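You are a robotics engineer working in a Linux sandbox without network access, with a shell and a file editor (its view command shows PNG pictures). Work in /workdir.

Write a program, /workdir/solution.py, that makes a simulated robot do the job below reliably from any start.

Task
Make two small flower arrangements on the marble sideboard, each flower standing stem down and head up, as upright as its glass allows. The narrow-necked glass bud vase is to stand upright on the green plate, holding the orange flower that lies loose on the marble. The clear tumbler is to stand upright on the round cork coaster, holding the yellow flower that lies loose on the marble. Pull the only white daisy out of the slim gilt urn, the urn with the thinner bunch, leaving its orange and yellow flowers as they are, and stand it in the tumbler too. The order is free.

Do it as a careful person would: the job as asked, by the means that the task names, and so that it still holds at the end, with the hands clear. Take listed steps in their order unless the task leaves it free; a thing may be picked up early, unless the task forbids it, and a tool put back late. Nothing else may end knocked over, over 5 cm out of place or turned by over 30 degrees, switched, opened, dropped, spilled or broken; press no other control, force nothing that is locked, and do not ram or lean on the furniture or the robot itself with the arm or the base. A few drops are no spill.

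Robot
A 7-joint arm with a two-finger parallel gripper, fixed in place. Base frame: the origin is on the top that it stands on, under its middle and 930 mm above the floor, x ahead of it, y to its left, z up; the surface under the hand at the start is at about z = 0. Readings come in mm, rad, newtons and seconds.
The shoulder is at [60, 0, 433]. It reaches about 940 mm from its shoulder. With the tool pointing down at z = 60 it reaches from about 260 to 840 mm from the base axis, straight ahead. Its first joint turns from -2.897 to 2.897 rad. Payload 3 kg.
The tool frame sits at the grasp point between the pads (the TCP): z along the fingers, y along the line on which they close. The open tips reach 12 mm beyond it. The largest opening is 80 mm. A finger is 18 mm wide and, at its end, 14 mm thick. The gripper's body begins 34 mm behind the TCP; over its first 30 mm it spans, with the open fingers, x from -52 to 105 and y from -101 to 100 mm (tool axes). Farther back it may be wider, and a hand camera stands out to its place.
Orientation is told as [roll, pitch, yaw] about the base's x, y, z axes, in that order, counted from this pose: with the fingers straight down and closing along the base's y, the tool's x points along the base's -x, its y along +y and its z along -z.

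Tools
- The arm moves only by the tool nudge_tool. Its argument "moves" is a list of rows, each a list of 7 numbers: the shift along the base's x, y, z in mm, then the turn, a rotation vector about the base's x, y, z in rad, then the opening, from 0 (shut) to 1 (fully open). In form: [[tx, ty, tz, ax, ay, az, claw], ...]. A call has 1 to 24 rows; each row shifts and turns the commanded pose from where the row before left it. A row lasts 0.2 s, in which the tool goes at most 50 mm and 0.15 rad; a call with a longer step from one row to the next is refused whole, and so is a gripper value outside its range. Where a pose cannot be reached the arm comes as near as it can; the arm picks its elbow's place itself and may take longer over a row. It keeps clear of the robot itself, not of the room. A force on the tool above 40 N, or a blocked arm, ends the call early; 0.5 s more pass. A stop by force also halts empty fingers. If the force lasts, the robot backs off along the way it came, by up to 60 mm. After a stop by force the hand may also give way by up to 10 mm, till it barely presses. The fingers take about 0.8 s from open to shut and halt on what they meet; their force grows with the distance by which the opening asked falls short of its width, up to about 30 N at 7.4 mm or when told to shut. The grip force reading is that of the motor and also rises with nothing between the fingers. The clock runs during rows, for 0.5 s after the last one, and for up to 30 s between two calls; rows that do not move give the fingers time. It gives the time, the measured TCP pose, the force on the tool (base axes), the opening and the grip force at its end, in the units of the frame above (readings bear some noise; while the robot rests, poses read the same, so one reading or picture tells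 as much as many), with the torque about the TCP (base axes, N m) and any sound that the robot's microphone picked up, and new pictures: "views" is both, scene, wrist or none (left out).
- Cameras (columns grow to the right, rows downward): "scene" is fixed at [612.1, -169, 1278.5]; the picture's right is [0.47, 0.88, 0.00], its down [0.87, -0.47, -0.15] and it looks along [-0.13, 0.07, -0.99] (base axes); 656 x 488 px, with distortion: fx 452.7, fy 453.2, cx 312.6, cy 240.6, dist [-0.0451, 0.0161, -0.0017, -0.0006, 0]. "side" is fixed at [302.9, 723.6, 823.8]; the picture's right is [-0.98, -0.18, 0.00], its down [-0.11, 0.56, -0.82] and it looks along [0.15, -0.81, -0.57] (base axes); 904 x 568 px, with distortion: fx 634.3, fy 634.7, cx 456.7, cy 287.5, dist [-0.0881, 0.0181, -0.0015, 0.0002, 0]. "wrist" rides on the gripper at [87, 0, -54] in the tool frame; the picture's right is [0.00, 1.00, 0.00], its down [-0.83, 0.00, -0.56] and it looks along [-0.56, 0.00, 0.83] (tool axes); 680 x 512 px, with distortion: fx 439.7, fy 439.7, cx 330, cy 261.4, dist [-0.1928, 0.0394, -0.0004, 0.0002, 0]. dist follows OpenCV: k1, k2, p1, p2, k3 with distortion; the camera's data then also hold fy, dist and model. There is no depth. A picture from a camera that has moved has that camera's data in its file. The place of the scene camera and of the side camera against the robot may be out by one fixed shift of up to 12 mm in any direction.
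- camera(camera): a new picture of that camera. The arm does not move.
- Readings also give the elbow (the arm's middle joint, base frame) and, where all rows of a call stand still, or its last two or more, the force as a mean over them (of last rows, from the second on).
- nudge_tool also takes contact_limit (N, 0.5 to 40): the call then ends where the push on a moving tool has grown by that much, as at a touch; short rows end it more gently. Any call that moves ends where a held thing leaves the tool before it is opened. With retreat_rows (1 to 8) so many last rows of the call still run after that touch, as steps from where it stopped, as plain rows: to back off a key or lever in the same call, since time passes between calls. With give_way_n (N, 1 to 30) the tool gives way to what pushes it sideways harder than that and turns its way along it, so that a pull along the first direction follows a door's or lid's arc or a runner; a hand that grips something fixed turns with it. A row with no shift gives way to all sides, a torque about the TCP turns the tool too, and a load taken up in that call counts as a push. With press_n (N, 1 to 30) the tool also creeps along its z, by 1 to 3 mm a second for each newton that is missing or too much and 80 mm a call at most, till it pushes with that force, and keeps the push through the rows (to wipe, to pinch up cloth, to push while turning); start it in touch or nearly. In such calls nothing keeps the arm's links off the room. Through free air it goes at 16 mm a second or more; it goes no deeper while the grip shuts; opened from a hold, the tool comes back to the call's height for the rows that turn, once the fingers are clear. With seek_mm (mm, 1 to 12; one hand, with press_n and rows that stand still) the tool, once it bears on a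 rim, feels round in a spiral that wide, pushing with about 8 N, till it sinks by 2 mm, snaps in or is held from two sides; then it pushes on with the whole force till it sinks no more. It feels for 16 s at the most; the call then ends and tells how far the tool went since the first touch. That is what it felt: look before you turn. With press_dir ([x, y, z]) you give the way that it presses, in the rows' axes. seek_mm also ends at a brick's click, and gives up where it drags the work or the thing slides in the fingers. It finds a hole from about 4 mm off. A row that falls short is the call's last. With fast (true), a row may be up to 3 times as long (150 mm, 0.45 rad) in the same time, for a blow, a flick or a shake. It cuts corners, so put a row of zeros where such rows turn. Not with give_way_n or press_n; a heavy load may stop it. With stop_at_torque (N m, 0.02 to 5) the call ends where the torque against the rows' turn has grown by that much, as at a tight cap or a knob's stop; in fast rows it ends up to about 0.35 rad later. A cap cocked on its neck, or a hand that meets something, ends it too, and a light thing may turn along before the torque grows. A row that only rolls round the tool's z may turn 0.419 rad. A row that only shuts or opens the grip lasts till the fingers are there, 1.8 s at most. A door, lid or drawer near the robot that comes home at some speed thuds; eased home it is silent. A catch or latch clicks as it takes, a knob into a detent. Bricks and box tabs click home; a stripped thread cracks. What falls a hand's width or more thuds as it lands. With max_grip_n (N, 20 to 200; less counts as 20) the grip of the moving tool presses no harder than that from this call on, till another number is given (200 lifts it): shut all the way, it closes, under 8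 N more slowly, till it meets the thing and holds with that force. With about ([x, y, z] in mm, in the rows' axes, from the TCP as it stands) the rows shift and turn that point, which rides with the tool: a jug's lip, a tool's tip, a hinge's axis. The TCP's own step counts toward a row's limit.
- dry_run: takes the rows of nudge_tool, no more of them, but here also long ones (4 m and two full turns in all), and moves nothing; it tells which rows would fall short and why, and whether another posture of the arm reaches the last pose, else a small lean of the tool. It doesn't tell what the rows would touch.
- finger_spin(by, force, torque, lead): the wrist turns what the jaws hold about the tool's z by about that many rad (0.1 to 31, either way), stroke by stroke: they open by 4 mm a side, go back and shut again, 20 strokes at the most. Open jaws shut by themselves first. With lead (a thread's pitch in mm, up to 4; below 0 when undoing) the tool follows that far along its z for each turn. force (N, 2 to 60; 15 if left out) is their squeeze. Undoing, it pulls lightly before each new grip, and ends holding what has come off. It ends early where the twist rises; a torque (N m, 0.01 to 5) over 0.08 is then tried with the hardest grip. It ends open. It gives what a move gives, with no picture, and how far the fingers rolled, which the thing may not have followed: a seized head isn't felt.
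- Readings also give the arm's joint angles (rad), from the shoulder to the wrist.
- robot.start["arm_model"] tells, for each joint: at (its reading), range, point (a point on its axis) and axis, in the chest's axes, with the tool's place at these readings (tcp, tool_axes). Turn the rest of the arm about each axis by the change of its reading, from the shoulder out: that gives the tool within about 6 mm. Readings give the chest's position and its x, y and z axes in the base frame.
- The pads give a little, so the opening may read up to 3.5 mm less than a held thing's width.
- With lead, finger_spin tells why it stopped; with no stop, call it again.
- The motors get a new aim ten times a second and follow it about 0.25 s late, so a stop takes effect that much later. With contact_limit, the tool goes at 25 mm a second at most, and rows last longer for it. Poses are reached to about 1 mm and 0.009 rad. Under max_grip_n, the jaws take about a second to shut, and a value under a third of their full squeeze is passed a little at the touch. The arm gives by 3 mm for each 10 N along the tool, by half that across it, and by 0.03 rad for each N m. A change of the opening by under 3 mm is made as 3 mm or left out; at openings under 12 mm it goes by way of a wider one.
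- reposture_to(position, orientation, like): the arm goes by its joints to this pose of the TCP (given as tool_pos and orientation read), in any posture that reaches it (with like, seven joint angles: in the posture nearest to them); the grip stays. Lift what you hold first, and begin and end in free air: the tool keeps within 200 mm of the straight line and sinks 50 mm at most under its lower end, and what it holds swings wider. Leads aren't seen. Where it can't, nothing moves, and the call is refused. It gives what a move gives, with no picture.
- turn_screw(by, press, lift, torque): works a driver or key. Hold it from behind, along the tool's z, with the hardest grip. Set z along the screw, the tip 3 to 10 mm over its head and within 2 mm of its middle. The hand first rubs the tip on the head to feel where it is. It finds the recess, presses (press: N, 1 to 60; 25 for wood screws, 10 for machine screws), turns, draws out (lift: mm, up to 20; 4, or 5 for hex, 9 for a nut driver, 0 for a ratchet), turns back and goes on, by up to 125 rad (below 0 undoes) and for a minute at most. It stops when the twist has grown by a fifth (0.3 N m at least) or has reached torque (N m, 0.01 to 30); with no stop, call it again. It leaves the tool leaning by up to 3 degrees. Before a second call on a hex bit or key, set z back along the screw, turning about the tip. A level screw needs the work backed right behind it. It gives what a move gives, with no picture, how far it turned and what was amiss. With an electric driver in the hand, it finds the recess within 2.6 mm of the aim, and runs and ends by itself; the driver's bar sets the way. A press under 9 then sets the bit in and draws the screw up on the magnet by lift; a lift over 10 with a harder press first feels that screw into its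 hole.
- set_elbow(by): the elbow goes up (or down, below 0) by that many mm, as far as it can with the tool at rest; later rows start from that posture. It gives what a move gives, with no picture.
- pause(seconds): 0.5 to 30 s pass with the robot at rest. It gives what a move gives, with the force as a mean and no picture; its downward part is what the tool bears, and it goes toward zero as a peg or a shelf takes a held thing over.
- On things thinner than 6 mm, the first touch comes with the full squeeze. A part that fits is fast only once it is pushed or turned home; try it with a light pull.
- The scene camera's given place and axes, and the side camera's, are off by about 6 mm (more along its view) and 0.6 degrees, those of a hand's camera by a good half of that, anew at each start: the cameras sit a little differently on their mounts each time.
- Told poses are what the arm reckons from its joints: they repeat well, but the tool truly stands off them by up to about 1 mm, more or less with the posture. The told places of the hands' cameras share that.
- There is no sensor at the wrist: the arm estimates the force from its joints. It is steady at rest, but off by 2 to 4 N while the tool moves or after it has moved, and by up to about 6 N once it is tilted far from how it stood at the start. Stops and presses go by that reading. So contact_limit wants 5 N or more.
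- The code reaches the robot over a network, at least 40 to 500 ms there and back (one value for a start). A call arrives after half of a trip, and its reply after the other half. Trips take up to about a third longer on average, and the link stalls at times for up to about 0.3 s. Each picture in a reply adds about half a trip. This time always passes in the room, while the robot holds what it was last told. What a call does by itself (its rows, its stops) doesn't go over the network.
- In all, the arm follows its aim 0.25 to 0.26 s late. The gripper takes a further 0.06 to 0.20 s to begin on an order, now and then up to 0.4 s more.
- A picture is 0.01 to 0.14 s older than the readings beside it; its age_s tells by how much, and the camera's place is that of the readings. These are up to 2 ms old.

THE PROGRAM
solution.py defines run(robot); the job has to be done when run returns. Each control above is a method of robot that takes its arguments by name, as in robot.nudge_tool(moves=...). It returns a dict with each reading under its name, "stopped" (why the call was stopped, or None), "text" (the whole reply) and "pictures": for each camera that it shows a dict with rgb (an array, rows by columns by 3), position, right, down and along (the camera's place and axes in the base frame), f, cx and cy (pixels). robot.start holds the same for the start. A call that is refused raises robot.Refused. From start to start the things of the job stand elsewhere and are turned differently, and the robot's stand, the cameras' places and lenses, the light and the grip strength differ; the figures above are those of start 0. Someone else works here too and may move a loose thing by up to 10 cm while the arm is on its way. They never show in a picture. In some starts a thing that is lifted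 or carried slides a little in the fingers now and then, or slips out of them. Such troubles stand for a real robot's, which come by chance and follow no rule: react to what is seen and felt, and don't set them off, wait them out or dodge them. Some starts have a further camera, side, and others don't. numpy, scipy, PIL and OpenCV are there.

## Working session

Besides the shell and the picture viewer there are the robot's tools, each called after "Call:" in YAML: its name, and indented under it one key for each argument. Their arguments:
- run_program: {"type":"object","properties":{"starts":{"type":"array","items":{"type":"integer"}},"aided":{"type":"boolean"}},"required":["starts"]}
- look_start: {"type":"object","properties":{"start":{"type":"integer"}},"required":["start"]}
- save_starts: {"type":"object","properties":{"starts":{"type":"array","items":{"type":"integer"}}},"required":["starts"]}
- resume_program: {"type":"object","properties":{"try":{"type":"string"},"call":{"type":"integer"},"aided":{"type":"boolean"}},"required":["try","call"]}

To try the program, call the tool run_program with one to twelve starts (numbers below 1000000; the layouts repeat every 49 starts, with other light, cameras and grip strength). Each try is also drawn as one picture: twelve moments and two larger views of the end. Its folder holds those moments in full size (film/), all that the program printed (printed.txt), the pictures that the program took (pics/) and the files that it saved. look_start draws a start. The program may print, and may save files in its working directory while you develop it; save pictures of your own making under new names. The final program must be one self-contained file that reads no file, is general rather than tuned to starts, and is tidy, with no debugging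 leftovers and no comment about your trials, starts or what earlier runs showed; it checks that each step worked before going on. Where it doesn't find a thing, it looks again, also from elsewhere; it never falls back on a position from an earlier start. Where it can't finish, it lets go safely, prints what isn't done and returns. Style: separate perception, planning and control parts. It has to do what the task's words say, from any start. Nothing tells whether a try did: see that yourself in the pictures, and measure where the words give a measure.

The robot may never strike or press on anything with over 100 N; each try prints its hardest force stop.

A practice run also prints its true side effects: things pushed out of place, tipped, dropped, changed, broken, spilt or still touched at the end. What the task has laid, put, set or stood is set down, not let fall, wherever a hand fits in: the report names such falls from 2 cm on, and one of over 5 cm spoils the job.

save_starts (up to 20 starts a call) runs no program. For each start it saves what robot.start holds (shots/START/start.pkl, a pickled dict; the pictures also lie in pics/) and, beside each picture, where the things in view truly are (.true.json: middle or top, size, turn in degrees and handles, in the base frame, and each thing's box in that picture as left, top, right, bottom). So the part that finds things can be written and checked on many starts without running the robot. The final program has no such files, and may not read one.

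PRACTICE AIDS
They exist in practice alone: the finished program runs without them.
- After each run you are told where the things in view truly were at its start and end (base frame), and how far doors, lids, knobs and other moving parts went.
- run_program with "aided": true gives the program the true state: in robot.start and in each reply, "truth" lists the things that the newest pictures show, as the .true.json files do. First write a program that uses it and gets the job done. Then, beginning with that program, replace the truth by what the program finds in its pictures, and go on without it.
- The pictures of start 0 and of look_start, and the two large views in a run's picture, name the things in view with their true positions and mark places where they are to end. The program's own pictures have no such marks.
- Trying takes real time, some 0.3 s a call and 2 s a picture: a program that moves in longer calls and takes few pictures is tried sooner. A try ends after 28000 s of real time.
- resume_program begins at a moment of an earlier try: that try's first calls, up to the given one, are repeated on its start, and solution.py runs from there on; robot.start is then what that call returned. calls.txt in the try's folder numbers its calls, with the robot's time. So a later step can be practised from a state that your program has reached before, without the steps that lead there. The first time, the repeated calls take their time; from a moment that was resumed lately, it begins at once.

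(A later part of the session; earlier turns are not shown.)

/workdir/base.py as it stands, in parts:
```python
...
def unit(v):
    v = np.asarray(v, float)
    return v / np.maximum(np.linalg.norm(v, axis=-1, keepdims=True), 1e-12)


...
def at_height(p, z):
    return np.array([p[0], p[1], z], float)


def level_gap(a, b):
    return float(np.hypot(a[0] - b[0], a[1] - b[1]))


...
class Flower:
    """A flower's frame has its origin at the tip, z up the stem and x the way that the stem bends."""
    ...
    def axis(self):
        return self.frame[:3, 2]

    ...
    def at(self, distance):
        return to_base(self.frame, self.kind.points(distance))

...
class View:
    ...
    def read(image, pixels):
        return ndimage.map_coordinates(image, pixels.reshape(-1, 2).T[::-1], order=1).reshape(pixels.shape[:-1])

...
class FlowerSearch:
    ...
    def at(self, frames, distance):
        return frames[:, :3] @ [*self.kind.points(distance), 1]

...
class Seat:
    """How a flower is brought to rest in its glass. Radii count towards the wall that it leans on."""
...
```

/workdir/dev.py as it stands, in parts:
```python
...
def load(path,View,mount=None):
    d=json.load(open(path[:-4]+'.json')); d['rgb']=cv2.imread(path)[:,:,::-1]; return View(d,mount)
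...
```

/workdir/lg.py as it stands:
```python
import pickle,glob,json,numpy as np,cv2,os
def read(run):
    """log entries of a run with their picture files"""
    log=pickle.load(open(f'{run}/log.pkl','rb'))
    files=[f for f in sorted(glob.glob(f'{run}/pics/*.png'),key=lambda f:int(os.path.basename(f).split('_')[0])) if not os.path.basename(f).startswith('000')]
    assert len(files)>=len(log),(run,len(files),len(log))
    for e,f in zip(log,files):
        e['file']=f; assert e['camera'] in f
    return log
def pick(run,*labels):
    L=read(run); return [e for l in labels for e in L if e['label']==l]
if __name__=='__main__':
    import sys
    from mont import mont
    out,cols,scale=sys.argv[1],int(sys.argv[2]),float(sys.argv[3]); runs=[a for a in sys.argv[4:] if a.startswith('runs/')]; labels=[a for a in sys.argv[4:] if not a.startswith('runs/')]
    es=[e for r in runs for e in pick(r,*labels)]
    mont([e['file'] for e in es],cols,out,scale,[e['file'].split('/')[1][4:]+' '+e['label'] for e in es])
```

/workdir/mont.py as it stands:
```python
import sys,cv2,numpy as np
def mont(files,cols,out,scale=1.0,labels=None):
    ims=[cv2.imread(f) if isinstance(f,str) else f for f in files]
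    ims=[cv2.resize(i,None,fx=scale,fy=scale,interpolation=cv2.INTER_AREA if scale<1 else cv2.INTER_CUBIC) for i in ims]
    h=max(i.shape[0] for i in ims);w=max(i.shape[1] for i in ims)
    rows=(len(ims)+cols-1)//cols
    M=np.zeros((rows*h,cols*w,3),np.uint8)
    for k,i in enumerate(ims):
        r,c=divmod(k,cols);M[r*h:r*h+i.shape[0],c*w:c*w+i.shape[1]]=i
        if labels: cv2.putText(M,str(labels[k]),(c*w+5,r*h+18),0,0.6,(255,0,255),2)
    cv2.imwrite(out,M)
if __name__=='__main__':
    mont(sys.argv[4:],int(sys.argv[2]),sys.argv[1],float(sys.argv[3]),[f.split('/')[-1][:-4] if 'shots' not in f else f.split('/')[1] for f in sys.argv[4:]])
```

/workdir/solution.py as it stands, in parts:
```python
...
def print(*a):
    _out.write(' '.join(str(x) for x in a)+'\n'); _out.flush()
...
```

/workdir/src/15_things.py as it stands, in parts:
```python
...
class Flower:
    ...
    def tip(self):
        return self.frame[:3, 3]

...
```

```bash
cd /workdir && cat > t81.py <<'E'
import pickle,glob,numpy as np
import base as B
np.set_printoptions(precision=1,suppress=True,linewidth=200)
rows=[]
for r in sorted(glob.glob('runs/04[0-9]_start*')+glob.glob('runs/05[0-4]_start*')+glob.glob('runs/06[0-9]_start*')):
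    try: L=pickle.load(open(r+'/log.pkl','rb')); src=open(r+'/solution.py').read()
    except: continue
    if 'Seat(33.7, 0.055' not in src: continue
    tum=lambda e:[np.array(t['centre'],float) for t in e['things'] if t['name']=='tumbler' and 'centre' in t]
    n=0
    for k,e in enumerate(L):
        if e['held']=='yellow flower' and 'seat_flower' in e['label']:
            n+=1
            if not tum(e) or not tum(L[k-1]): continue
            f=B.Flower(B.YELLOW,e['pose']@e['flower']); t=tum(e)[0]; out=B.unit(B.at_height(f.at(114.5)-t,0)); 
            near=lambda e:[x for x in e['things'] if x['name']=='spare silk marigold' and 'centre' in x and B.level_gap(np.array(x['centre'],float),t)<110 and x['centre'][2]>60]
            y=near(e); after=[near(x)[0] for x in L[k+1:k+3] if near(x)]
            if not y or not after: continue
            c=np.array(y[0]['centre'],float); side=np.cross(B.UP,out)
            fing=B.unit(B.at_height(e['pose'][:3,2],0)); spin=np.degrees(np.arctan2(fing@side,fing@out))
            err=e['places']['tumbler']-tum(L[k-1])[0]
            push=t-tum(L[k-1])[0]
            rows.append((r[5:],n,after[0]['tilt'],round(push@out,1),round(push@side,1),round((c-t)@out,1),round(err@out,1),round(err@side,1),round((f.at(114.5)-c)@out,1),round((f.at(114.5)-c)@side,1),round((f.at(114.5)-c)[2],1),y[0]['tilt'],round(spin),round(np.degrees(f.axis@side),1),round(np.degrees(np.arcsin(e['pose'][2,2])))))
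print('run n tilt_after push_out push_side radius tumerr_out side flerr_out side z tilt spin sidelean pitch')
for x in rows:
    if x[2]>8: print(*x)
A=np.array([x[3:] for x in rows if x[2]<=8],float); print(len(rows),len(A)); print(A.mean(0),A.std(0),np.percentile(A,5,axis=0),np.percentile(A,95,axis=0),sep='\n')
print(np.histogram(A[:,0],[-5,0.5,1.5,2.5,3.5,4.5,10])[0], np.histogram(np.abs(A[:,9]),[0,8,25,60,120,155,172,181])[0])
E
python3 t81.py
```

```text
run n tilt_after push_out push_side radius tumerr_out side flerr_out side z tilt spin sidelean pitch
041_start106 1 31 2.2 -0.1 36.7 -0.5 0.9 -0.1 0.6 0.4 3 180 0.2 3
063_start147 1 45 2.8 0.0 36.8 0.5 0.1 0.5 -0.4 0.3 3 -179 0.2 3
063_start154 1 39 1.4 -0.4 36.7 -0.8 0.6 1.0 0.6 0.0 3 179 0.2 3
063_start156 1 39 1.9 -1.1 37.1 0.4 1.2 0.5 0.5 -1.9 3 176 -0.3 3
064_start161 1 40 1.9 -0.5 37.4 -0.5 0.3 -0.4 0.0 0.1 3 179 0.1 3
064_start165 1 41 2.0 0.0 37.0 -0.5 -0.4 1.0 0.4 0.7 3 -179 -0.2 7
81 75
[ 3.2 -0.3 36.7 -0.   0.2 -0.1  0.2 -0.1  3.  71.  -0.   4. ]
[  1.6   0.6   0.9   0.9   0.7   1.1   0.5   0.9   0.5 157.    0.2   5.1]
[   0.8   -1.2   35.2   -1.3   -0.9   -2.2   -0.7   -1.5    2.  -180.    -0.3   -3.9]
[  6.5   0.8  37.7   1.1   1.3   1.3   1.    1.5   4.  180.    0.3  13.3]
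[ 3  8 15 18 18 13] [ 5  0  0  0  0  2 68]
```

```bash
cd /workdir && python3 - <<'E'
import lg
from mont import mont
L=lg.read('runs/064_start161')
es=[e for e in L if 268<e['t']<380]
for e in es: print(e['label'],e['t'],[(t['name'][:10],t['centre'],t.get('tilt')) for t in e['things'] if 'daisy' in t['name'] and 'centre' in t])
mont([e['file'] for e in es[:12]],4,'m.png',0.7,[e['label'] for e in es[:12]])
E
```

```text
44 look<locate 279.3 [('silk daisy', [301.0, -637.0, 104.0], 39)]
45 look<locate 286.1 [('silk daisy', [301.0, -637.0, 104.0], 39), ('silk daisy', [614.0, -818.0, 253.0], 1), ('silk daisy', [714.0, -781.0, 251.0], 1)]
46 look<study 292.9 [('silk daisy', [301.0, -637.0, 104.0], 39)]
47 look<study 301.1 [('silk daisy', [301.0, -637.0, 104.0], 39)]
48 look<study 308.2 [('silk daisy', [301.0, -637.0, 104.0], 39), ('silk daisy', [614.0, -818.0, 253.0], 1), ('silk daisy', [714.0, -781.0, 251.0], 1)]
49 pick_flower 317.5 [('silk daisy', [301.0, -637.0, 104.0], 39), ('silk daisy', [614.0, -818.0, 253.0], 1)]
50 pick_flower 325.2 [('silk daisy', [301.0, -638.0, 104.0], 39), ('silk daisy', [614.0, -818.0, 253.0], 1)]
51 follow_flower<approach_glass 330.0 [('silk daisy', [254.0, -587.0, 4.0], 81), ('silk daisy', [614.0, -818.0, 253.0], 1)]
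52 look<locate 333.3 [('silk daisy', [254.0, -587.0, 4.0], 81), ('silk daisy', [614.0, -818.0, 253.0], 1), ('silk daisy', [576.0, -895.0, 287.0], 1)]
53 follow_flower<approach_glass 334.4 [('silk daisy', [254.0, -587.0, 4.0], 81), ('silk daisy', [614.0, -818.0, 253.0], 1), ('silk daisy', [576.0, -895.0, 287.0], 1)]
54 follow_flower<approach_glass 342.1 [('silk daisy', [254.0, -587.0, 4.0], 81), ('silk daisy', [614.0, -818.0, 253.0], 1), ('silk daisy', [576.0, -895.0, 287.0], 1)]
55 follow_flower<steer 348.9 [('silk daisy', [254.0, -587.0, 4.0], 81), ('silk daisy', [614.0, -818.0, 253.0], 1)]
56 follow_flower<steer 352.0 [('silk daisy', [254.0, -587.0, 4.0], 81), ('silk daisy', [614.0, -818.0, 253.0], 1)]
57 follow_flower<seat_flower 359.2 [('silk daisy', [254.0, -587.0, 4.0], 81), ('silk daisy', [614.0, -818.0, 253.0], 1)]
58 look<locate 373.1 [('silk daisy', [254.0, -587.0, 4.0], 81)]
59 look<locate 379.4 [('silk daisy', [254.0, -587.0, 4.0], 81), ('silk daisy', [614.0, -818.0, 253.0], 1), ('silk daisy', [714.0, -781.0, 251.0], 1)]
```

View /workdir/m.png

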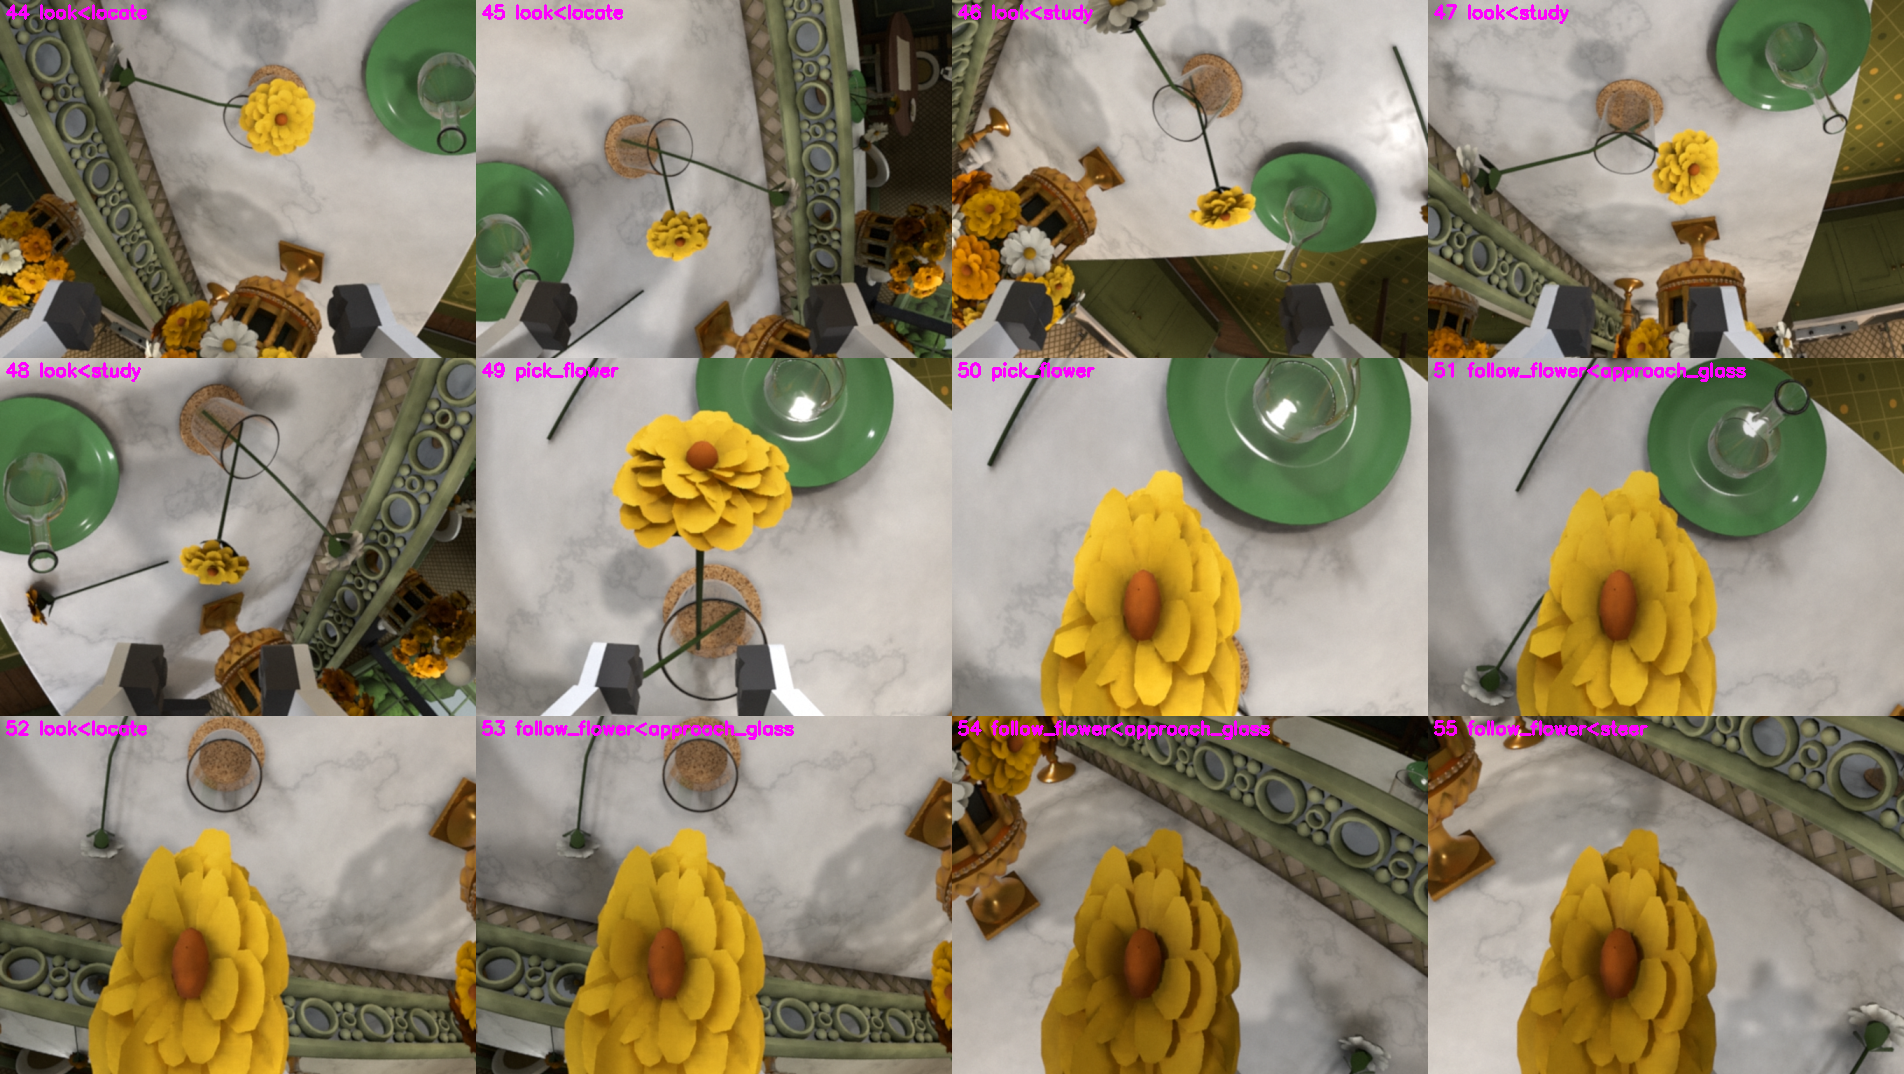

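```bash
cd /workdir && cat > t82.py <<'E'
import pickle,glob,numpy as np
import base as B
np.set_printoptions(precision=1,suppress=True,linewidth=200)
for r in sorted(glob.glob('runs/04[0-9]_start*')+glob.glob('runs/05[0-4]_start*')+glob.glob('runs/06[0-9]_start*')):
    try: L=pickle.load(open(r+'/log.pkl','rb')); src=open(r+'/solution.py').read()
    except: continue
    if 'Seat(33.7, 0.055' not in src: continue
    tum=lambda e:[t for t in e['things'] if t['name']=='tumbler' and 'centre' in t]
    C=lambda t:np.array(t['centre'],float)
    for k,e in enumerate(L):
        if e['held']=='yellow flower' and 'seat_flower' in e['label'] and tum(e) and tum(L[k-1]):
            f=B.Flower(B.YELLOW,e['pose']@e['flower']); t=C(tum(e)[0]); out=B.unit(B.at_height(f.at(114.5)-t,0)); R=np.array([out,np.cross(B.UP,out),B.UP])
            near=lambda e:[x for x in e['things'] if x['name']=='spare silk marigold' and 'centre' in x and B.level_gap(C(x),t)<150 and x['centre'][2]>60]
            after=[(near(x)[0],x) for x in L[k+1:k+3] if near(x) and tum(x)]
            if not after: continue
            y,x=after[0]
            dz=[C(d) for d in e['things'] if d['name']=='silk daisy' and 'centre' in d and B.level_gap(C(d),t)<110]
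            if y['tilt']>8 or r[5:8]=='064': print(r[5:],'tilt',y['tilt'],'tumbler tilt',tum(e)[0].get('tilt'),'push',(R@(t-C(tum(L[k-1])[0])))[:2],'after',(R@(C(tum(x)[0])-t))[:2],'yellow',R@(C(near(e)[0])-t) if near(e) else '',R@(C(y)-t),'daisy',R@(dz[0]-t) if dz else '','tool',R@e['pose'][:3,2],'open',e['opening'])
E
python3 t82.py; ls x/ sim* 2>/dev/null | tr '\n' ' '
```

```text
041_start106 tilt 31 tumbler tilt 0 push [ 2.2 -0.1] after [0. 0.] yellow [36.7 -0.6 79. ] [41.5 11.6 64. ] daisy [ 3.2 76.9 51. ] tool [-1.   0.   0.1] open 1.4
054_start132 tilt 130 tumbler tilt 0 push [1.4 0.4] after [0. 0.] yellow [36.7  0.2 79. ] [-99.6  57.5  40. ] daisy [ 38.8 -66.1  51. ] tool [1.  0.  0.1] open 1.4
063_start147 tilt 45 tumbler tilt 0 push [2.8 0. ] after [ 4.3 -7. ] yellow [36.8  0.4 79. ] [50.1  9.7 61. ] daisy [-36.   67.5  52. ] tool [-1.  -0.   0.1] open 1.2
063_start154 tilt 39 tumbler tilt 0 push [ 1.4 -0.4] after [0. 0.] yellow [36.7 -0.6 79. ] [-20.   36.9  56. ] daisy [-48.1  59.3  52. ] tool [-1.   0.   0.1] open 1.2
063_start156 tilt 39 tumbler tilt 0 push [ 1.9 -1.1] after [0. 0.] yellow [37.1 -0.5 79. ] [ 11.4 -38.9  55. ] daisy [ 4.2 76.9 52. ] tool [-1.   0.1  0.1] open 1.4
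064_start151 tilt 3 tumbler tilt 0 push [2.9 0.8] after [0. 0.] yellow [37.4 -0.2 79. ] [35.9  1.5 80. ] daisy [27.1 71.7 52. ] tool [-1.  -0.   0.1] open 1.2
064_start153 tilt 3 tumbler tilt 0 push [ 3.5 -0.9] after [0. 0.] yellow [36.8 -0.3 79. ] [35.4 -0.2 80. ] daisy [-33.6  69.5  52. ] tool [-1.   0.   0.1] open 1.3
064_start158 tilt 4 tumbler tilt 0 push [ 2.9 -1.2] after [0. 0.] yellow [38.  -1.1 79. ] [36.2  2.  80. ] daisy [24.1 73.8 51. ] tool [-1.   0.1  0.1] open 1.3
064_start159 tilt 3 tumbler tilt 0 push [ 2.8 -0.1] after [0. 0.] yellow [36.8  0.1 79. ] [35.4  0.1 80. ] daisy [-30.7  69.7  51. ] tool [-1.   0.   0.1] open 1.3
064_start160 tilt 3 tumbler tilt 0 push [ 6.7 -0.6] after [0. 0.] yellow [36.4 -0.2 79. ] [36.4 -0.2 80. ] daisy [ 3.1 77.  52. ] tool [-1.   0.   0.2] open 1.2
064_start161 tilt 40 tumbler tilt 0 push [ 1.9 -0.5] after [0. 0.] yellow [37.4 -0.  79. ] [ 44.3 -12.3  61. ] daisy [23.5 73.4 52. ] tool [-1.   0.   0.1] open 1.4
064_start161 tilt 3 tumbler tilt 0 push [3. 0.] after [0. 0.] yellow [37.   0.2 79. ] [37.   0.2 80. ] daisy  tool [-1.  -0.  -0.3] open 1.8
064_start162 tilt 3 tumbler tilt 0 push [2.2 0. ] after [0. 0.] yellow [37.1 -0.  79. ] [35.3  1.3 80. ] daisy [-12.5  79.   53. ] tool [-1.   0.   0.1] open 1.1
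064_start163 tilt 4 tumbler tilt 0 push [2.2 0.4] after [0. 0.] yellow [37.4 -0.  79. ] [35.8 -5.8 80. ] daisy [20.7 74.2 51. ] tool [-1.   0.   0.1] open 1.2
064_start164 tilt 3 tumbler tilt 0 push [ 4.7 -1.9] after [0. 0.] yellow [36.3 -1.1 79. ] [35.8 -1.9 80. ] daisy [-16.5  75.3  52. ] tool [-1.   0.   0.1] open 1.2
064_start165 tilt 41 tumbler tilt 0 push [2. 0.] after [0. 0.] yellow [37.  -0.4 79. ] [  3.7 -44.9  59. ] daisy [-2.2 77.  52. ] tool [-1.  -0.   0.1] open 1.4
064_start165 tilt 3 tumbler tilt 0 push [ 4.7 -1.8] after [-0.3  1. ] yellow [36.4 -0.2 80. ] [36.1  0.8 80. ] daisy [-21.7  73.9  52. ] tool [-1.  -0.  -0.1] open 2.7
064_start166 tilt 3 tumbler tilt 0 push [ 2.2 -0.5] after [0. 0.] yellow [37.1  0.1 79. ] [35.2 -0.3 80. ] daisy [21.5 73.6 52. ] tool [-1.   0.   0.1] open 1.2
064_start167 tilt 4 tumbler tilt 0 push [ 1.9 -0.5] after [0. 0.] yellow [37.4 -0.  79. ] [36.2  3.4 80. ] daisy [-34.8  68.9  52. ] tool [-1.   0.   0.1] open 1.3
x/: 36_with_drag.py common.py devwrap.py e1.py e2.py e3.py e3run.py e4run.py e5run.py e6run.py early.py edge.py far.py feel.py hook.py job0.py job1.py nothing.py peek.py pushtest.py rescue.py seat.py slip.py stand.py tum.py wall.py watch.py 
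```

```bash
cd /workdir && python3 - <<'E'
s=open('t81.py').read()
s=s.replace("round(np.degrees(np.arcsin(e['pose'][2,2])))))","round(np.degrees(np.arcsin(e['pose'][2,2]))),e['opening'],round(e['t']-L[k-1]['t'],1),round(f.tip[2],1),round((B.Flower(B.YELLOW,e['flower']).head-B.Flower(B.YELLOW,L[k-1]['flower']).head)[0],1)))")
s=s.replace("    if x[2]>8: print(*x)","    pass\nfor x in sorted(rows,key=lambda x:(x[15],x[3])): print(*x,'<<<<' if x[2]>8 else '')")
open('t83.py','w').write(s)
E
python3 t83.py | head -85; cat x/seat.py | head -60
```

```text
run n tilt_after push_out push_side radius tumerr_out side flerr_out side z tilt spin sidelean pitch
040_start4 1 4 0.0 0.0 37.6 -1.0 -0.4 1.2 1.0 -1.5 4 -179 0.1 3 1.0 6.8 15.1 0.1 
053_start121 1 3 0.0 0.0 37.0 -1.6 -0.4 0.6 -0.6 -0.2 3 -179 0.1 7 1.1 5.9 16.5 -0.1 
054_start130 1 3 2.2 -0.4 37.4 0.5 -0.3 1.1 -0.1 -0.5 3 -179 0.1 9 1.1 6.2 16.1 -0.1 
054_start131 1 3 2.2 -0.2 37.2 -0.3 1.6 -0.3 0.7 0.5 3 178 0.0 3 1.1 5.4 17.2 -0.0 
064_start162 1 3 2.2 0.0 37.1 -1.1 1.6 -0.8 0.0 -0.8 3 177 -0.2 3 1.1 6.1 15.8 -0.0 
053_start124 1 3 2.8 -0.1 37.5 -0.3 0.2 0.1 0.2 0.2 3 179 -0.1 6 1.1 5.8 16.9 -0.1 
040_start43 1 3 3.5 0.8 36.8 1.3 -0.3 1.0 0.1 0.6 3 2 0.3 -3 1.1 5.9 17.3 -0.0 
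063_start155 1 3 3.8 -1.1 36.4 -0.8 0.2 -0.6 0.3 0.0 3 179 -0.1 3 1.1 5.7 16.7 0.0 
041_start110 1 3 1.4 0.4 37.2 -0.2 0.6 1.3 -0.2 0.1 3 179 0.0 7 1.2 6.3 16.8 -0.2 
063_start154 1 39 1.4 -0.4 36.7 -0.8 0.6 1.0 0.6 0.0 3 179 0.2 3 1.2 6.0 16.7 0.0 <<<<
053_start122 1 3 1.9 -0.6 37.4 -0.4 0.4 0.1 0.4 -0.5 3 179 -0.0 3 1.2 5.4 16.2 0.0 
041_start109 1 3 2.0 -1.0 37.0 -0.4 -0.1 -0.1 -0.1 -0.3 3 179 0.1 3 1.2 6.4 16.4 0.1 
053_start127 1 3 2.0 -1.0 37.0 -0.2 -1.0 -0.0 0.1 -0.0 3 180 -0.3 3 1.2 5.9 16.7 -0.0 
041_start104 1 4 2.1 0.7 36.8 -0.4 1.0 -0.0 0.1 -0.2 3 180 0.0 3 1.2 5.8 16.5 -0.0 
064_start163 1 4 2.2 0.4 37.4 -0.2 0.7 -0.1 0.0 0.5 3 179 -0.3 3 1.2 5.7 17.2 -0.0 
064_start166 1 3 2.2 -0.5 37.1 -0.8 0.0 -0.6 -0.1 1.9 3 179 -0.2 3 1.2 5.4 18.6 -0.0 
063_start147 1 45 2.8 0.0 36.8 0.5 0.1 0.5 -0.4 0.3 3 -179 0.2 3 1.2 6.3 17.0 -0.0 <<<<
053_start118 1 3 2.9 -0.8 37.4 0.4 -0.0 0.4 0.2 -1.8 3 180 0.1 3 1.2 6.1 14.9 0.1 
064_start151 1 3 2.9 0.8 37.4 0.9 0.8 0.4 0.2 -0.6 3 -180 0.3 3 1.2 6.5 16.1 0.1 
053_start125 1 4 3.4 -1.3 37.1 0.3 -0.3 0.2 0.5 -0.3 3 178 -0.3 3 1.2 7.0 16.4 0.0 
041_start108 1 3 4.0 -0.1 37.0 0.6 0.3 -0.5 0.7 0.4 3 -1 -0.2 -3 1.2 6.2 17.1 -0.0 
063_start148 1 3 4.2 -0.1 37.5 1.2 0.5 -0.9 -0.2 1.4 3 179 0.1 3 1.2 5.3 18.1 -0.0 
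040_start25 1 3 4.5 -0.2 36.2 -0.3 -0.6 -1.2 0.7 -0.7 3 166 0.2 14 1.2 6.3 16.0 0.0 
064_start164 1 3 4.7 -1.9 36.3 0.5 -0.0 -0.0 1.1 0.6 3 177 -0.2 3 1.2 6.9 17.2 0.0 
063_start154 2 3 5.8 -0.2 35.4 -0.3 0.7 -1.4 -0.3 1.5 3 179 -0.1 3 1.2 6.0 18.1 0.2 
064_start160 1 3 6.7 -0.6 36.4 0.7 0.6 -2.2 0.2 0.6 3 178 -0.0 14 1.2 7.0 17.2 -0.0 
040_start47 1 4 8.5 0.3 35.4 -0.0 0.2 -3.2 0.3 0.3 2 -178 0.5 13 1.2 5.7 16.9 -0.0 
054_start135 1 3 0.7 -0.7 37.5 -1.3 0.4 -0.2 0.3 -0.9 3 178 -0.2 3 1.3 6.5 15.8 -0.0 
041_start102 1 3 1.0 0.2 38.1 -0.2 0.2 -0.1 -0.3 -0.8 3 179 0.0 3 1.3 5.7 15.9 -0.1 
053_start129 1 3 1.4 -0.4 36.7 -0.3 0.3 1.6 -0.4 -0.4 3 -180 -0.0 5 1.3 7.5 16.3 -0.0 
064_start167 1 4 1.9 -0.5 37.4 -0.2 0.4 -0.0 0.0 0.6 4 180 0.1 3 1.3 5.5 17.3 0.0 
040_start44 1 3 2.0 -0.0 37.0 -0.7 0.3 0.3 0.6 0.4 3 179 -0.4 8 1.3 5.8 17.1 0.2 
060_start145 1 3 2.0 0.0 37.0 -1.4 0.6 0.2 -0.2 -0.2 3 -180 0.2 3 1.3 6.0 16.4 0.1 
063_start152 1 3 2.2 -0.5 37.1 -0.2 1.3 0.0 0.4 1.2 3 178 0.0 7 1.3 5.9 17.8 0.1 
054_start134 1 3 2.7 -0.7 37.2 0.4 -0.3 0.3 0.3 0.0 3 -179 0.1 3 1.3 5.9 16.7 0.0 
054_start140 1 3 2.8 -0.0 38.2 1.1 0.5 -0.2 0.3 0.0 3 180 0.0 3 1.3 5.4 16.7 -0.0 
064_start159 1 3 2.8 -0.1 36.8 1.6 0.9 1.7 -0.1 0.1 3 178 -0.2 7 1.3 5.8 16.8 -0.1 
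040_start24 1 3 2.9 -0.9 36.7 -0.1 0.6 -0.7 0.4 -0.1 3 177 -0.3 4 1.3 6.6 16.6 -0.0 
064_start158 1 4 2.9 -1.2 38.0 1.0 0.7 0.1 1.1 -0.1 4 177 -0.2 4 1.3 6.5 16.7 -0.1 
041_start107 1 3 3.0 0.1 37.0 0.3 -0.7 -0.2 -0.4 -0.1 3 -178 0.2 3 1.3 5.4 16.6 0.0 
054_start133 1 3 3.0 -0.0 37.0 0.2 0.9 -0.2 0.5 -1.1 3 179 -0.2 3 1.3 6.7 15.6 -0.0 
041_start101 1 3 3.2 -0.2 37.4 0.5 0.3 0.1 0.8 -0.8 3 179 0.0 3 1.3 5.9 15.9 0.0 
054_start141 1 3 3.5 0.8 37.5 -0.6 -0.2 -0.8 0.0 -0.2 3 1 0.0 -3 1.3 6.0 16.5 -0.0 
064_start153 1 3 3.5 -0.9 36.8 0.8 0.5 0.3 0.3 -1.3 3 177 0.1 3 1.3 6.1 15.4 0.0 
063_start157 1 3 3.8 1.1 37.0 -1.2 0.2 -1.8 1.6 -0.9 3 2 0.1 -3 1.3 6.3 15.8 0.0 
053_start120 1 3 3.9 1.3 36.4 0.1 -1.0 0.0 -0.7 -0.7 3 2 -0.0 -3 1.3 6.1 16.0 -0.0 
053_start128 1 3 3.9 -1.2 36.0 0.1 1.3 -0.4 1.8 -0.6 3 177 0.0 3 1.3 5.6 16.1 0.0 
041_start103 1 3 4.0 -1.1 36.0 0.7 -0.2 1.0 0.7 0.6 3 179 -0.0 10 1.3 6.7 17.2 -0.1 
060_start142 1 3 4.0 -0.0 36.0 -0.5 -0.8 -1.0 -0.9 1.5 3 180 -0.1 3 1.3 4.9 18.2 0.0 
054_start138 1 3 4.1 -0.1 35.2 0.1 0.2 1.1 0.5 -0.3 3 179 -0.1 12 1.3 6.1 16.3 -0.1 
054_start136 1 3 4.2 0.0 36.1 0.5 1.0 -0.2 0.6 0.2 3 -180 -0.0 7 1.3 5.7 16.9 0.1 
063_start147 2 3 4.2 0.0 36.1 0.7 -0.6 -0.3 0.3 1.1 3 -179 0.1 -6 1.3 6.3 17.8 -0.1 
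040_start14 1 3 5.1 -0.4 36.7 1.0 0.4 -1.2 -0.8 0.6 3 179 -0.1 3 1.3 6.4 17.3 -0.0 
053_start123 1 3 5.1 -0.3 37.1 0.2 -0.2 -2.2 0.1 0.5 3 -179 -0.1 11 1.3 5.8 17.2 0.9 
053_start126 1 3 5.1 -0.4 35.2 -0.0 0.4 -0.7 0.5 0.4 2 180 -0.1 11 1.3 5.5 17.0 0.0 
041_start111 1 3 0.9 -0.5 37.2 -0.5 0.5 0.9 0.2 -0.5 4 179 0.1 12 1.4 5.5 16.1 0.1 
040_start48 1 3 1.4 -0.4 37.6 -0.0 0.5 0.9 0.3 -0.8 4 178 0.0 14 1.4 6.4 15.9 -0.1 
063_start156 1 39 1.9 -1.1 37.1 0.4 1.2 0.5 0.5 -1.9 3 176 -0.3 3 1.4 6.1 14.8 -0.0 <<<<
064_start161 1 40 1.9 -0.5 37.4 -0.5 0.3 -0.4 0.0 0.1 3 179 0.1 3 1.4 6.3 16.8 0.0 <<<<
064_start165 1 41 2.0 0.0 37.0 -0.5 -0.4 1.0 0.4 0.7 3 -179 -0.2 7 1.4 6.4 17.3 -0.0 <<<<
063_start153 1 3 2.1 -0.7 37.5 0.6 -0.4 0.0 -0.7 -0.5 3 -180 -0.0 3 1.4 5.6 16.1 0.0 
041_start100 1 3 2.2 -0.5 37.4 0.9 0.8 1.3 0.5 -1.5 3 180 0.1 3 1.4 6.4 15.1 0.1 
041_start106 1 31 2.2 -0.1 36.7 -0.5 0.9 -0.1 0.6 0.4 3 180 0.2 3 1.4 5.8 17.0 -0.0 <<<<
041_start105 1 3 2.7 -0.8 36.7 -2.0 -0.3 -1.1 -0.1 -0.3 3 180 -0.3 3 1.4 5.8 16.4 -0.0 
063_start156 2 3 2.9 -1.2 37.1 0.5 0.8 0.6 0.2 0.9 3 177 -0.2 3 1.4 5.4 17.6 0.0 
054_start137 1 3 3.0 -0.1 37.0 0.5 1.0 0.1 0.5 0.1 3 177 -0.1 3 1.4 5.9 16.7 -0.0 
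040_start21 1 3 3.5 0.8 36.8 1.1 -0.4 0.5 0.5 0.7 3 -179 -0.2 3 1.4 6.8 17.4 0.0 
040_start46 1 3 4.0 -1.0 36.0 1.0 -0.1 0.4 0.1 0.3 3 180 0.2 7 1.4 6.5 17.0 -0.1 
063_start149 1 3 4.0 0.0 36.0 -0.1 0.4 0.2 -0.3 1.9 3 -179 -0.0 8 1.4 5.3 18.6 0.0 
063_start146 1 3 6.4 -0.8 35.4 -0.3 0.5 -1.7 0.5 0.2 3 179 -0.2 14 1.4 6.4 16.9 -0.1 
041_start106 2 3 6.7 -0.8 34.7 -1.0 1.4 -2.2 -0.1 2.3 2 177 -0.2 -6 1.4 5.2 19.0 0.0 
054_start139 1 3 2.8 0.1 36.1 -0.3 -0.1 0.9 0.0 -1.4 3 -179 0.3 3 1.5 5.9 15.3 -0.1 
053_start119 1 3 4.0 0.0 36.0 0.7 -0.1 1.0 -0.1 -0.6 3 -180 0.0 3 1.5 5.9 16.1 -0.0 
040_start45 1 4 7.5 -1.0 33.6 0.5 -0.6 -0.6 0.3 1.4 2 164 -0.1 9 1.5 5.4 18.1 -0.0 
060_start144 1 3 0.0 0.0 38.0 0.3 1.0 1.4 0.4 -0.4 4 178 -0.0 8 1.6 5.9 16.3 -0.0 
063_start150 1 3 1.2 -0.8 36.9 -0.0 1.8 1.1 0.1 -0.8 4 178 0.1 4 1.6 6.4 15.8 0.0 
042_start115 1 3 1.4 -0.4 36.7 -0.3 -0.4 0.9 0.1 -0.4 3 179 -0.3 6 1.6 6.4 16.3 0.1 
040_start40 1 3 2.9 -0.9 36.4 0.4 0.5 0.6 0.4 -0.3 3 178 0.1 3 1.6 5.9 16.4 -0.0 
064_start161 2 3 3.0 0.0 37.0 -0.3 0.3 -0.6 -0.2 -2.3 3 -180 0.2 -17 1.8 7.2 14.4 -0.0 
042_start114 1 4 5.1 -0.1 33.9 -5.3 -1.3 -4.4 -0.9 -2.5 1 -177 0.2 2 2.3 6.6 15.2 -0.2 
064_start165 2 3 4.7 -1.8 36.4 0.1 -1.4 -0.6 0.2 -1.4 4 -179 0.3 -7 2.7 6.5 16.3 0.0 
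81 75
[ 3.2 -0.3 36.7 -0.   0.2 -0.1  0.2 -0.1  3.  71.  -0.   4.   1.3  6.  16.6  0. ]
[  1.6   0.6   0.9   0.9   0.7   1.1   0.5   0.9   0.5 157.    0.2   5.1   0.2   0.5   0.9   0.1]

_pr=print
def say(*a): _pr('#',*a)
def _state(j,stance,name='spare silk marigold',camera='wrist'):
    j.view(camera); th=_log[-1]['things']; tb=_true['tumbler']; out=stance.out; side=np.cross(UP,out)
    t=[t for t in th if t['name']==name and 'centre' in t and level_gap(t['centre'],tb)<100 and t['centre'][2]>60]
    if not t: return 99,'-'
    t=t[0]; c=np.array(t['centre'])-tb
    return t['tilt'],f"{t['tilt']}({c@out:.0f},{c@side:.0f})"
MODE=['T1']
_stances=stances
def stances(layout,held):
    S=_stances(layout,held)
    if held.kind is not YELLOW: return S
    keep=[]
    for s in S:
        y=(s.flower.frame@np.linalg.inv(held.frame))[:3,1]@s.out
        if (abs(y)>0.95) if MODE[0]=='T2' else (abs(y)<0.1): keep.append(Stance(s.flower,s.out,0.0))
    return keep
def restance(layout,held,old):
    return min(stances(layout,held),key=lambda s:norm(s.out-old.out)+norm(s.flower.frame[:3,0]-old.flower.frame[:3,0]))
def slow_open(arm):
    rows=[]
    for w in np.arange(3.3,30,3.3): rows+=[[0.]*6+[w/80]]*2
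    arm.reading=arm.robot.nudge_tool(moves=rows); arm.asked_opening=29.7
def run(robot):
    j=Job(robot); arm=j.arm
    try:
        j.attempt(j.search,None); j.attempt(j.pick_glass,TUMBLER); j.attempt(j.place_glass,TUMBLER)
        stance=None
        for mode,at_floor,at_rim in PARAMS:
            TUMBLER_STANCE[YELLOW]=(at_floor,at_rim)
            try:
                if j.layout.held and mode!=MODE[0]:
                    arm.move([shifted(arm.pose,UP*100)],10.0); stance=None
                MODE[0]=mode
                for _ in range(2):
                    if not j.layout.held:
                        stance=None
                        if j.observer.missing: j.attempt(j.search,None)
                        j.attempt(j.inspect,TUMBLER)
                        j.layout.is_done=lambda t:False
                        if j.layout.knows(YELLOW): j.attempt(j.pick_flower,YELLOW)
                        del j.layout.is_done
                if not j.layout.held: say('no pick'); break
                stance=j.approach_glass(YELLOW) if stance is None else restance(j.layout,j.flower,stance)
                j.view('scene'); g0=_true['tumbler'].copy()
                j.seat_flower(stance); j.way_out=[]
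                f=j.flower.moved(arm.pose); M=np.array([stance.out,np.cross(UP,stance.out)])
                s=[f'tip {M@(f.tip-g0)} rim {M@(f.at(79)-g0)} z {f.tip[2]-18:.1f} held',_state(j,stance)[1]]
                if mode=='T2': slow_open(arm)
                arm.set_opening(STEM_OPENING); s.append(_state(j,stance)[1]); robot.pause(seconds=5); tilt,txt=_state(j,stance); 
                j.view('scene'); s+=[txt,f"glass {M@(_true['tumbler']-g0)}"]
                say(mode,at_floor,at_rim,'az %.0f fing %.0f'%(np.degrees(bearing(stance.out)),np.degrees(wrap(bearing(arm.pose[:3,2])-bearing(stance.out)))),*s)
                if tilt<9:
                    arm.set_opening(0.0); j.follow_flower(); arm.move([shifted(arm.pose,UP*10-stance.out*6)],3.0)
                else:
                    j.leave_flower(YELLOW)
            except Setback as s:
                say('setback',s); j.back_out(); stance=None
```

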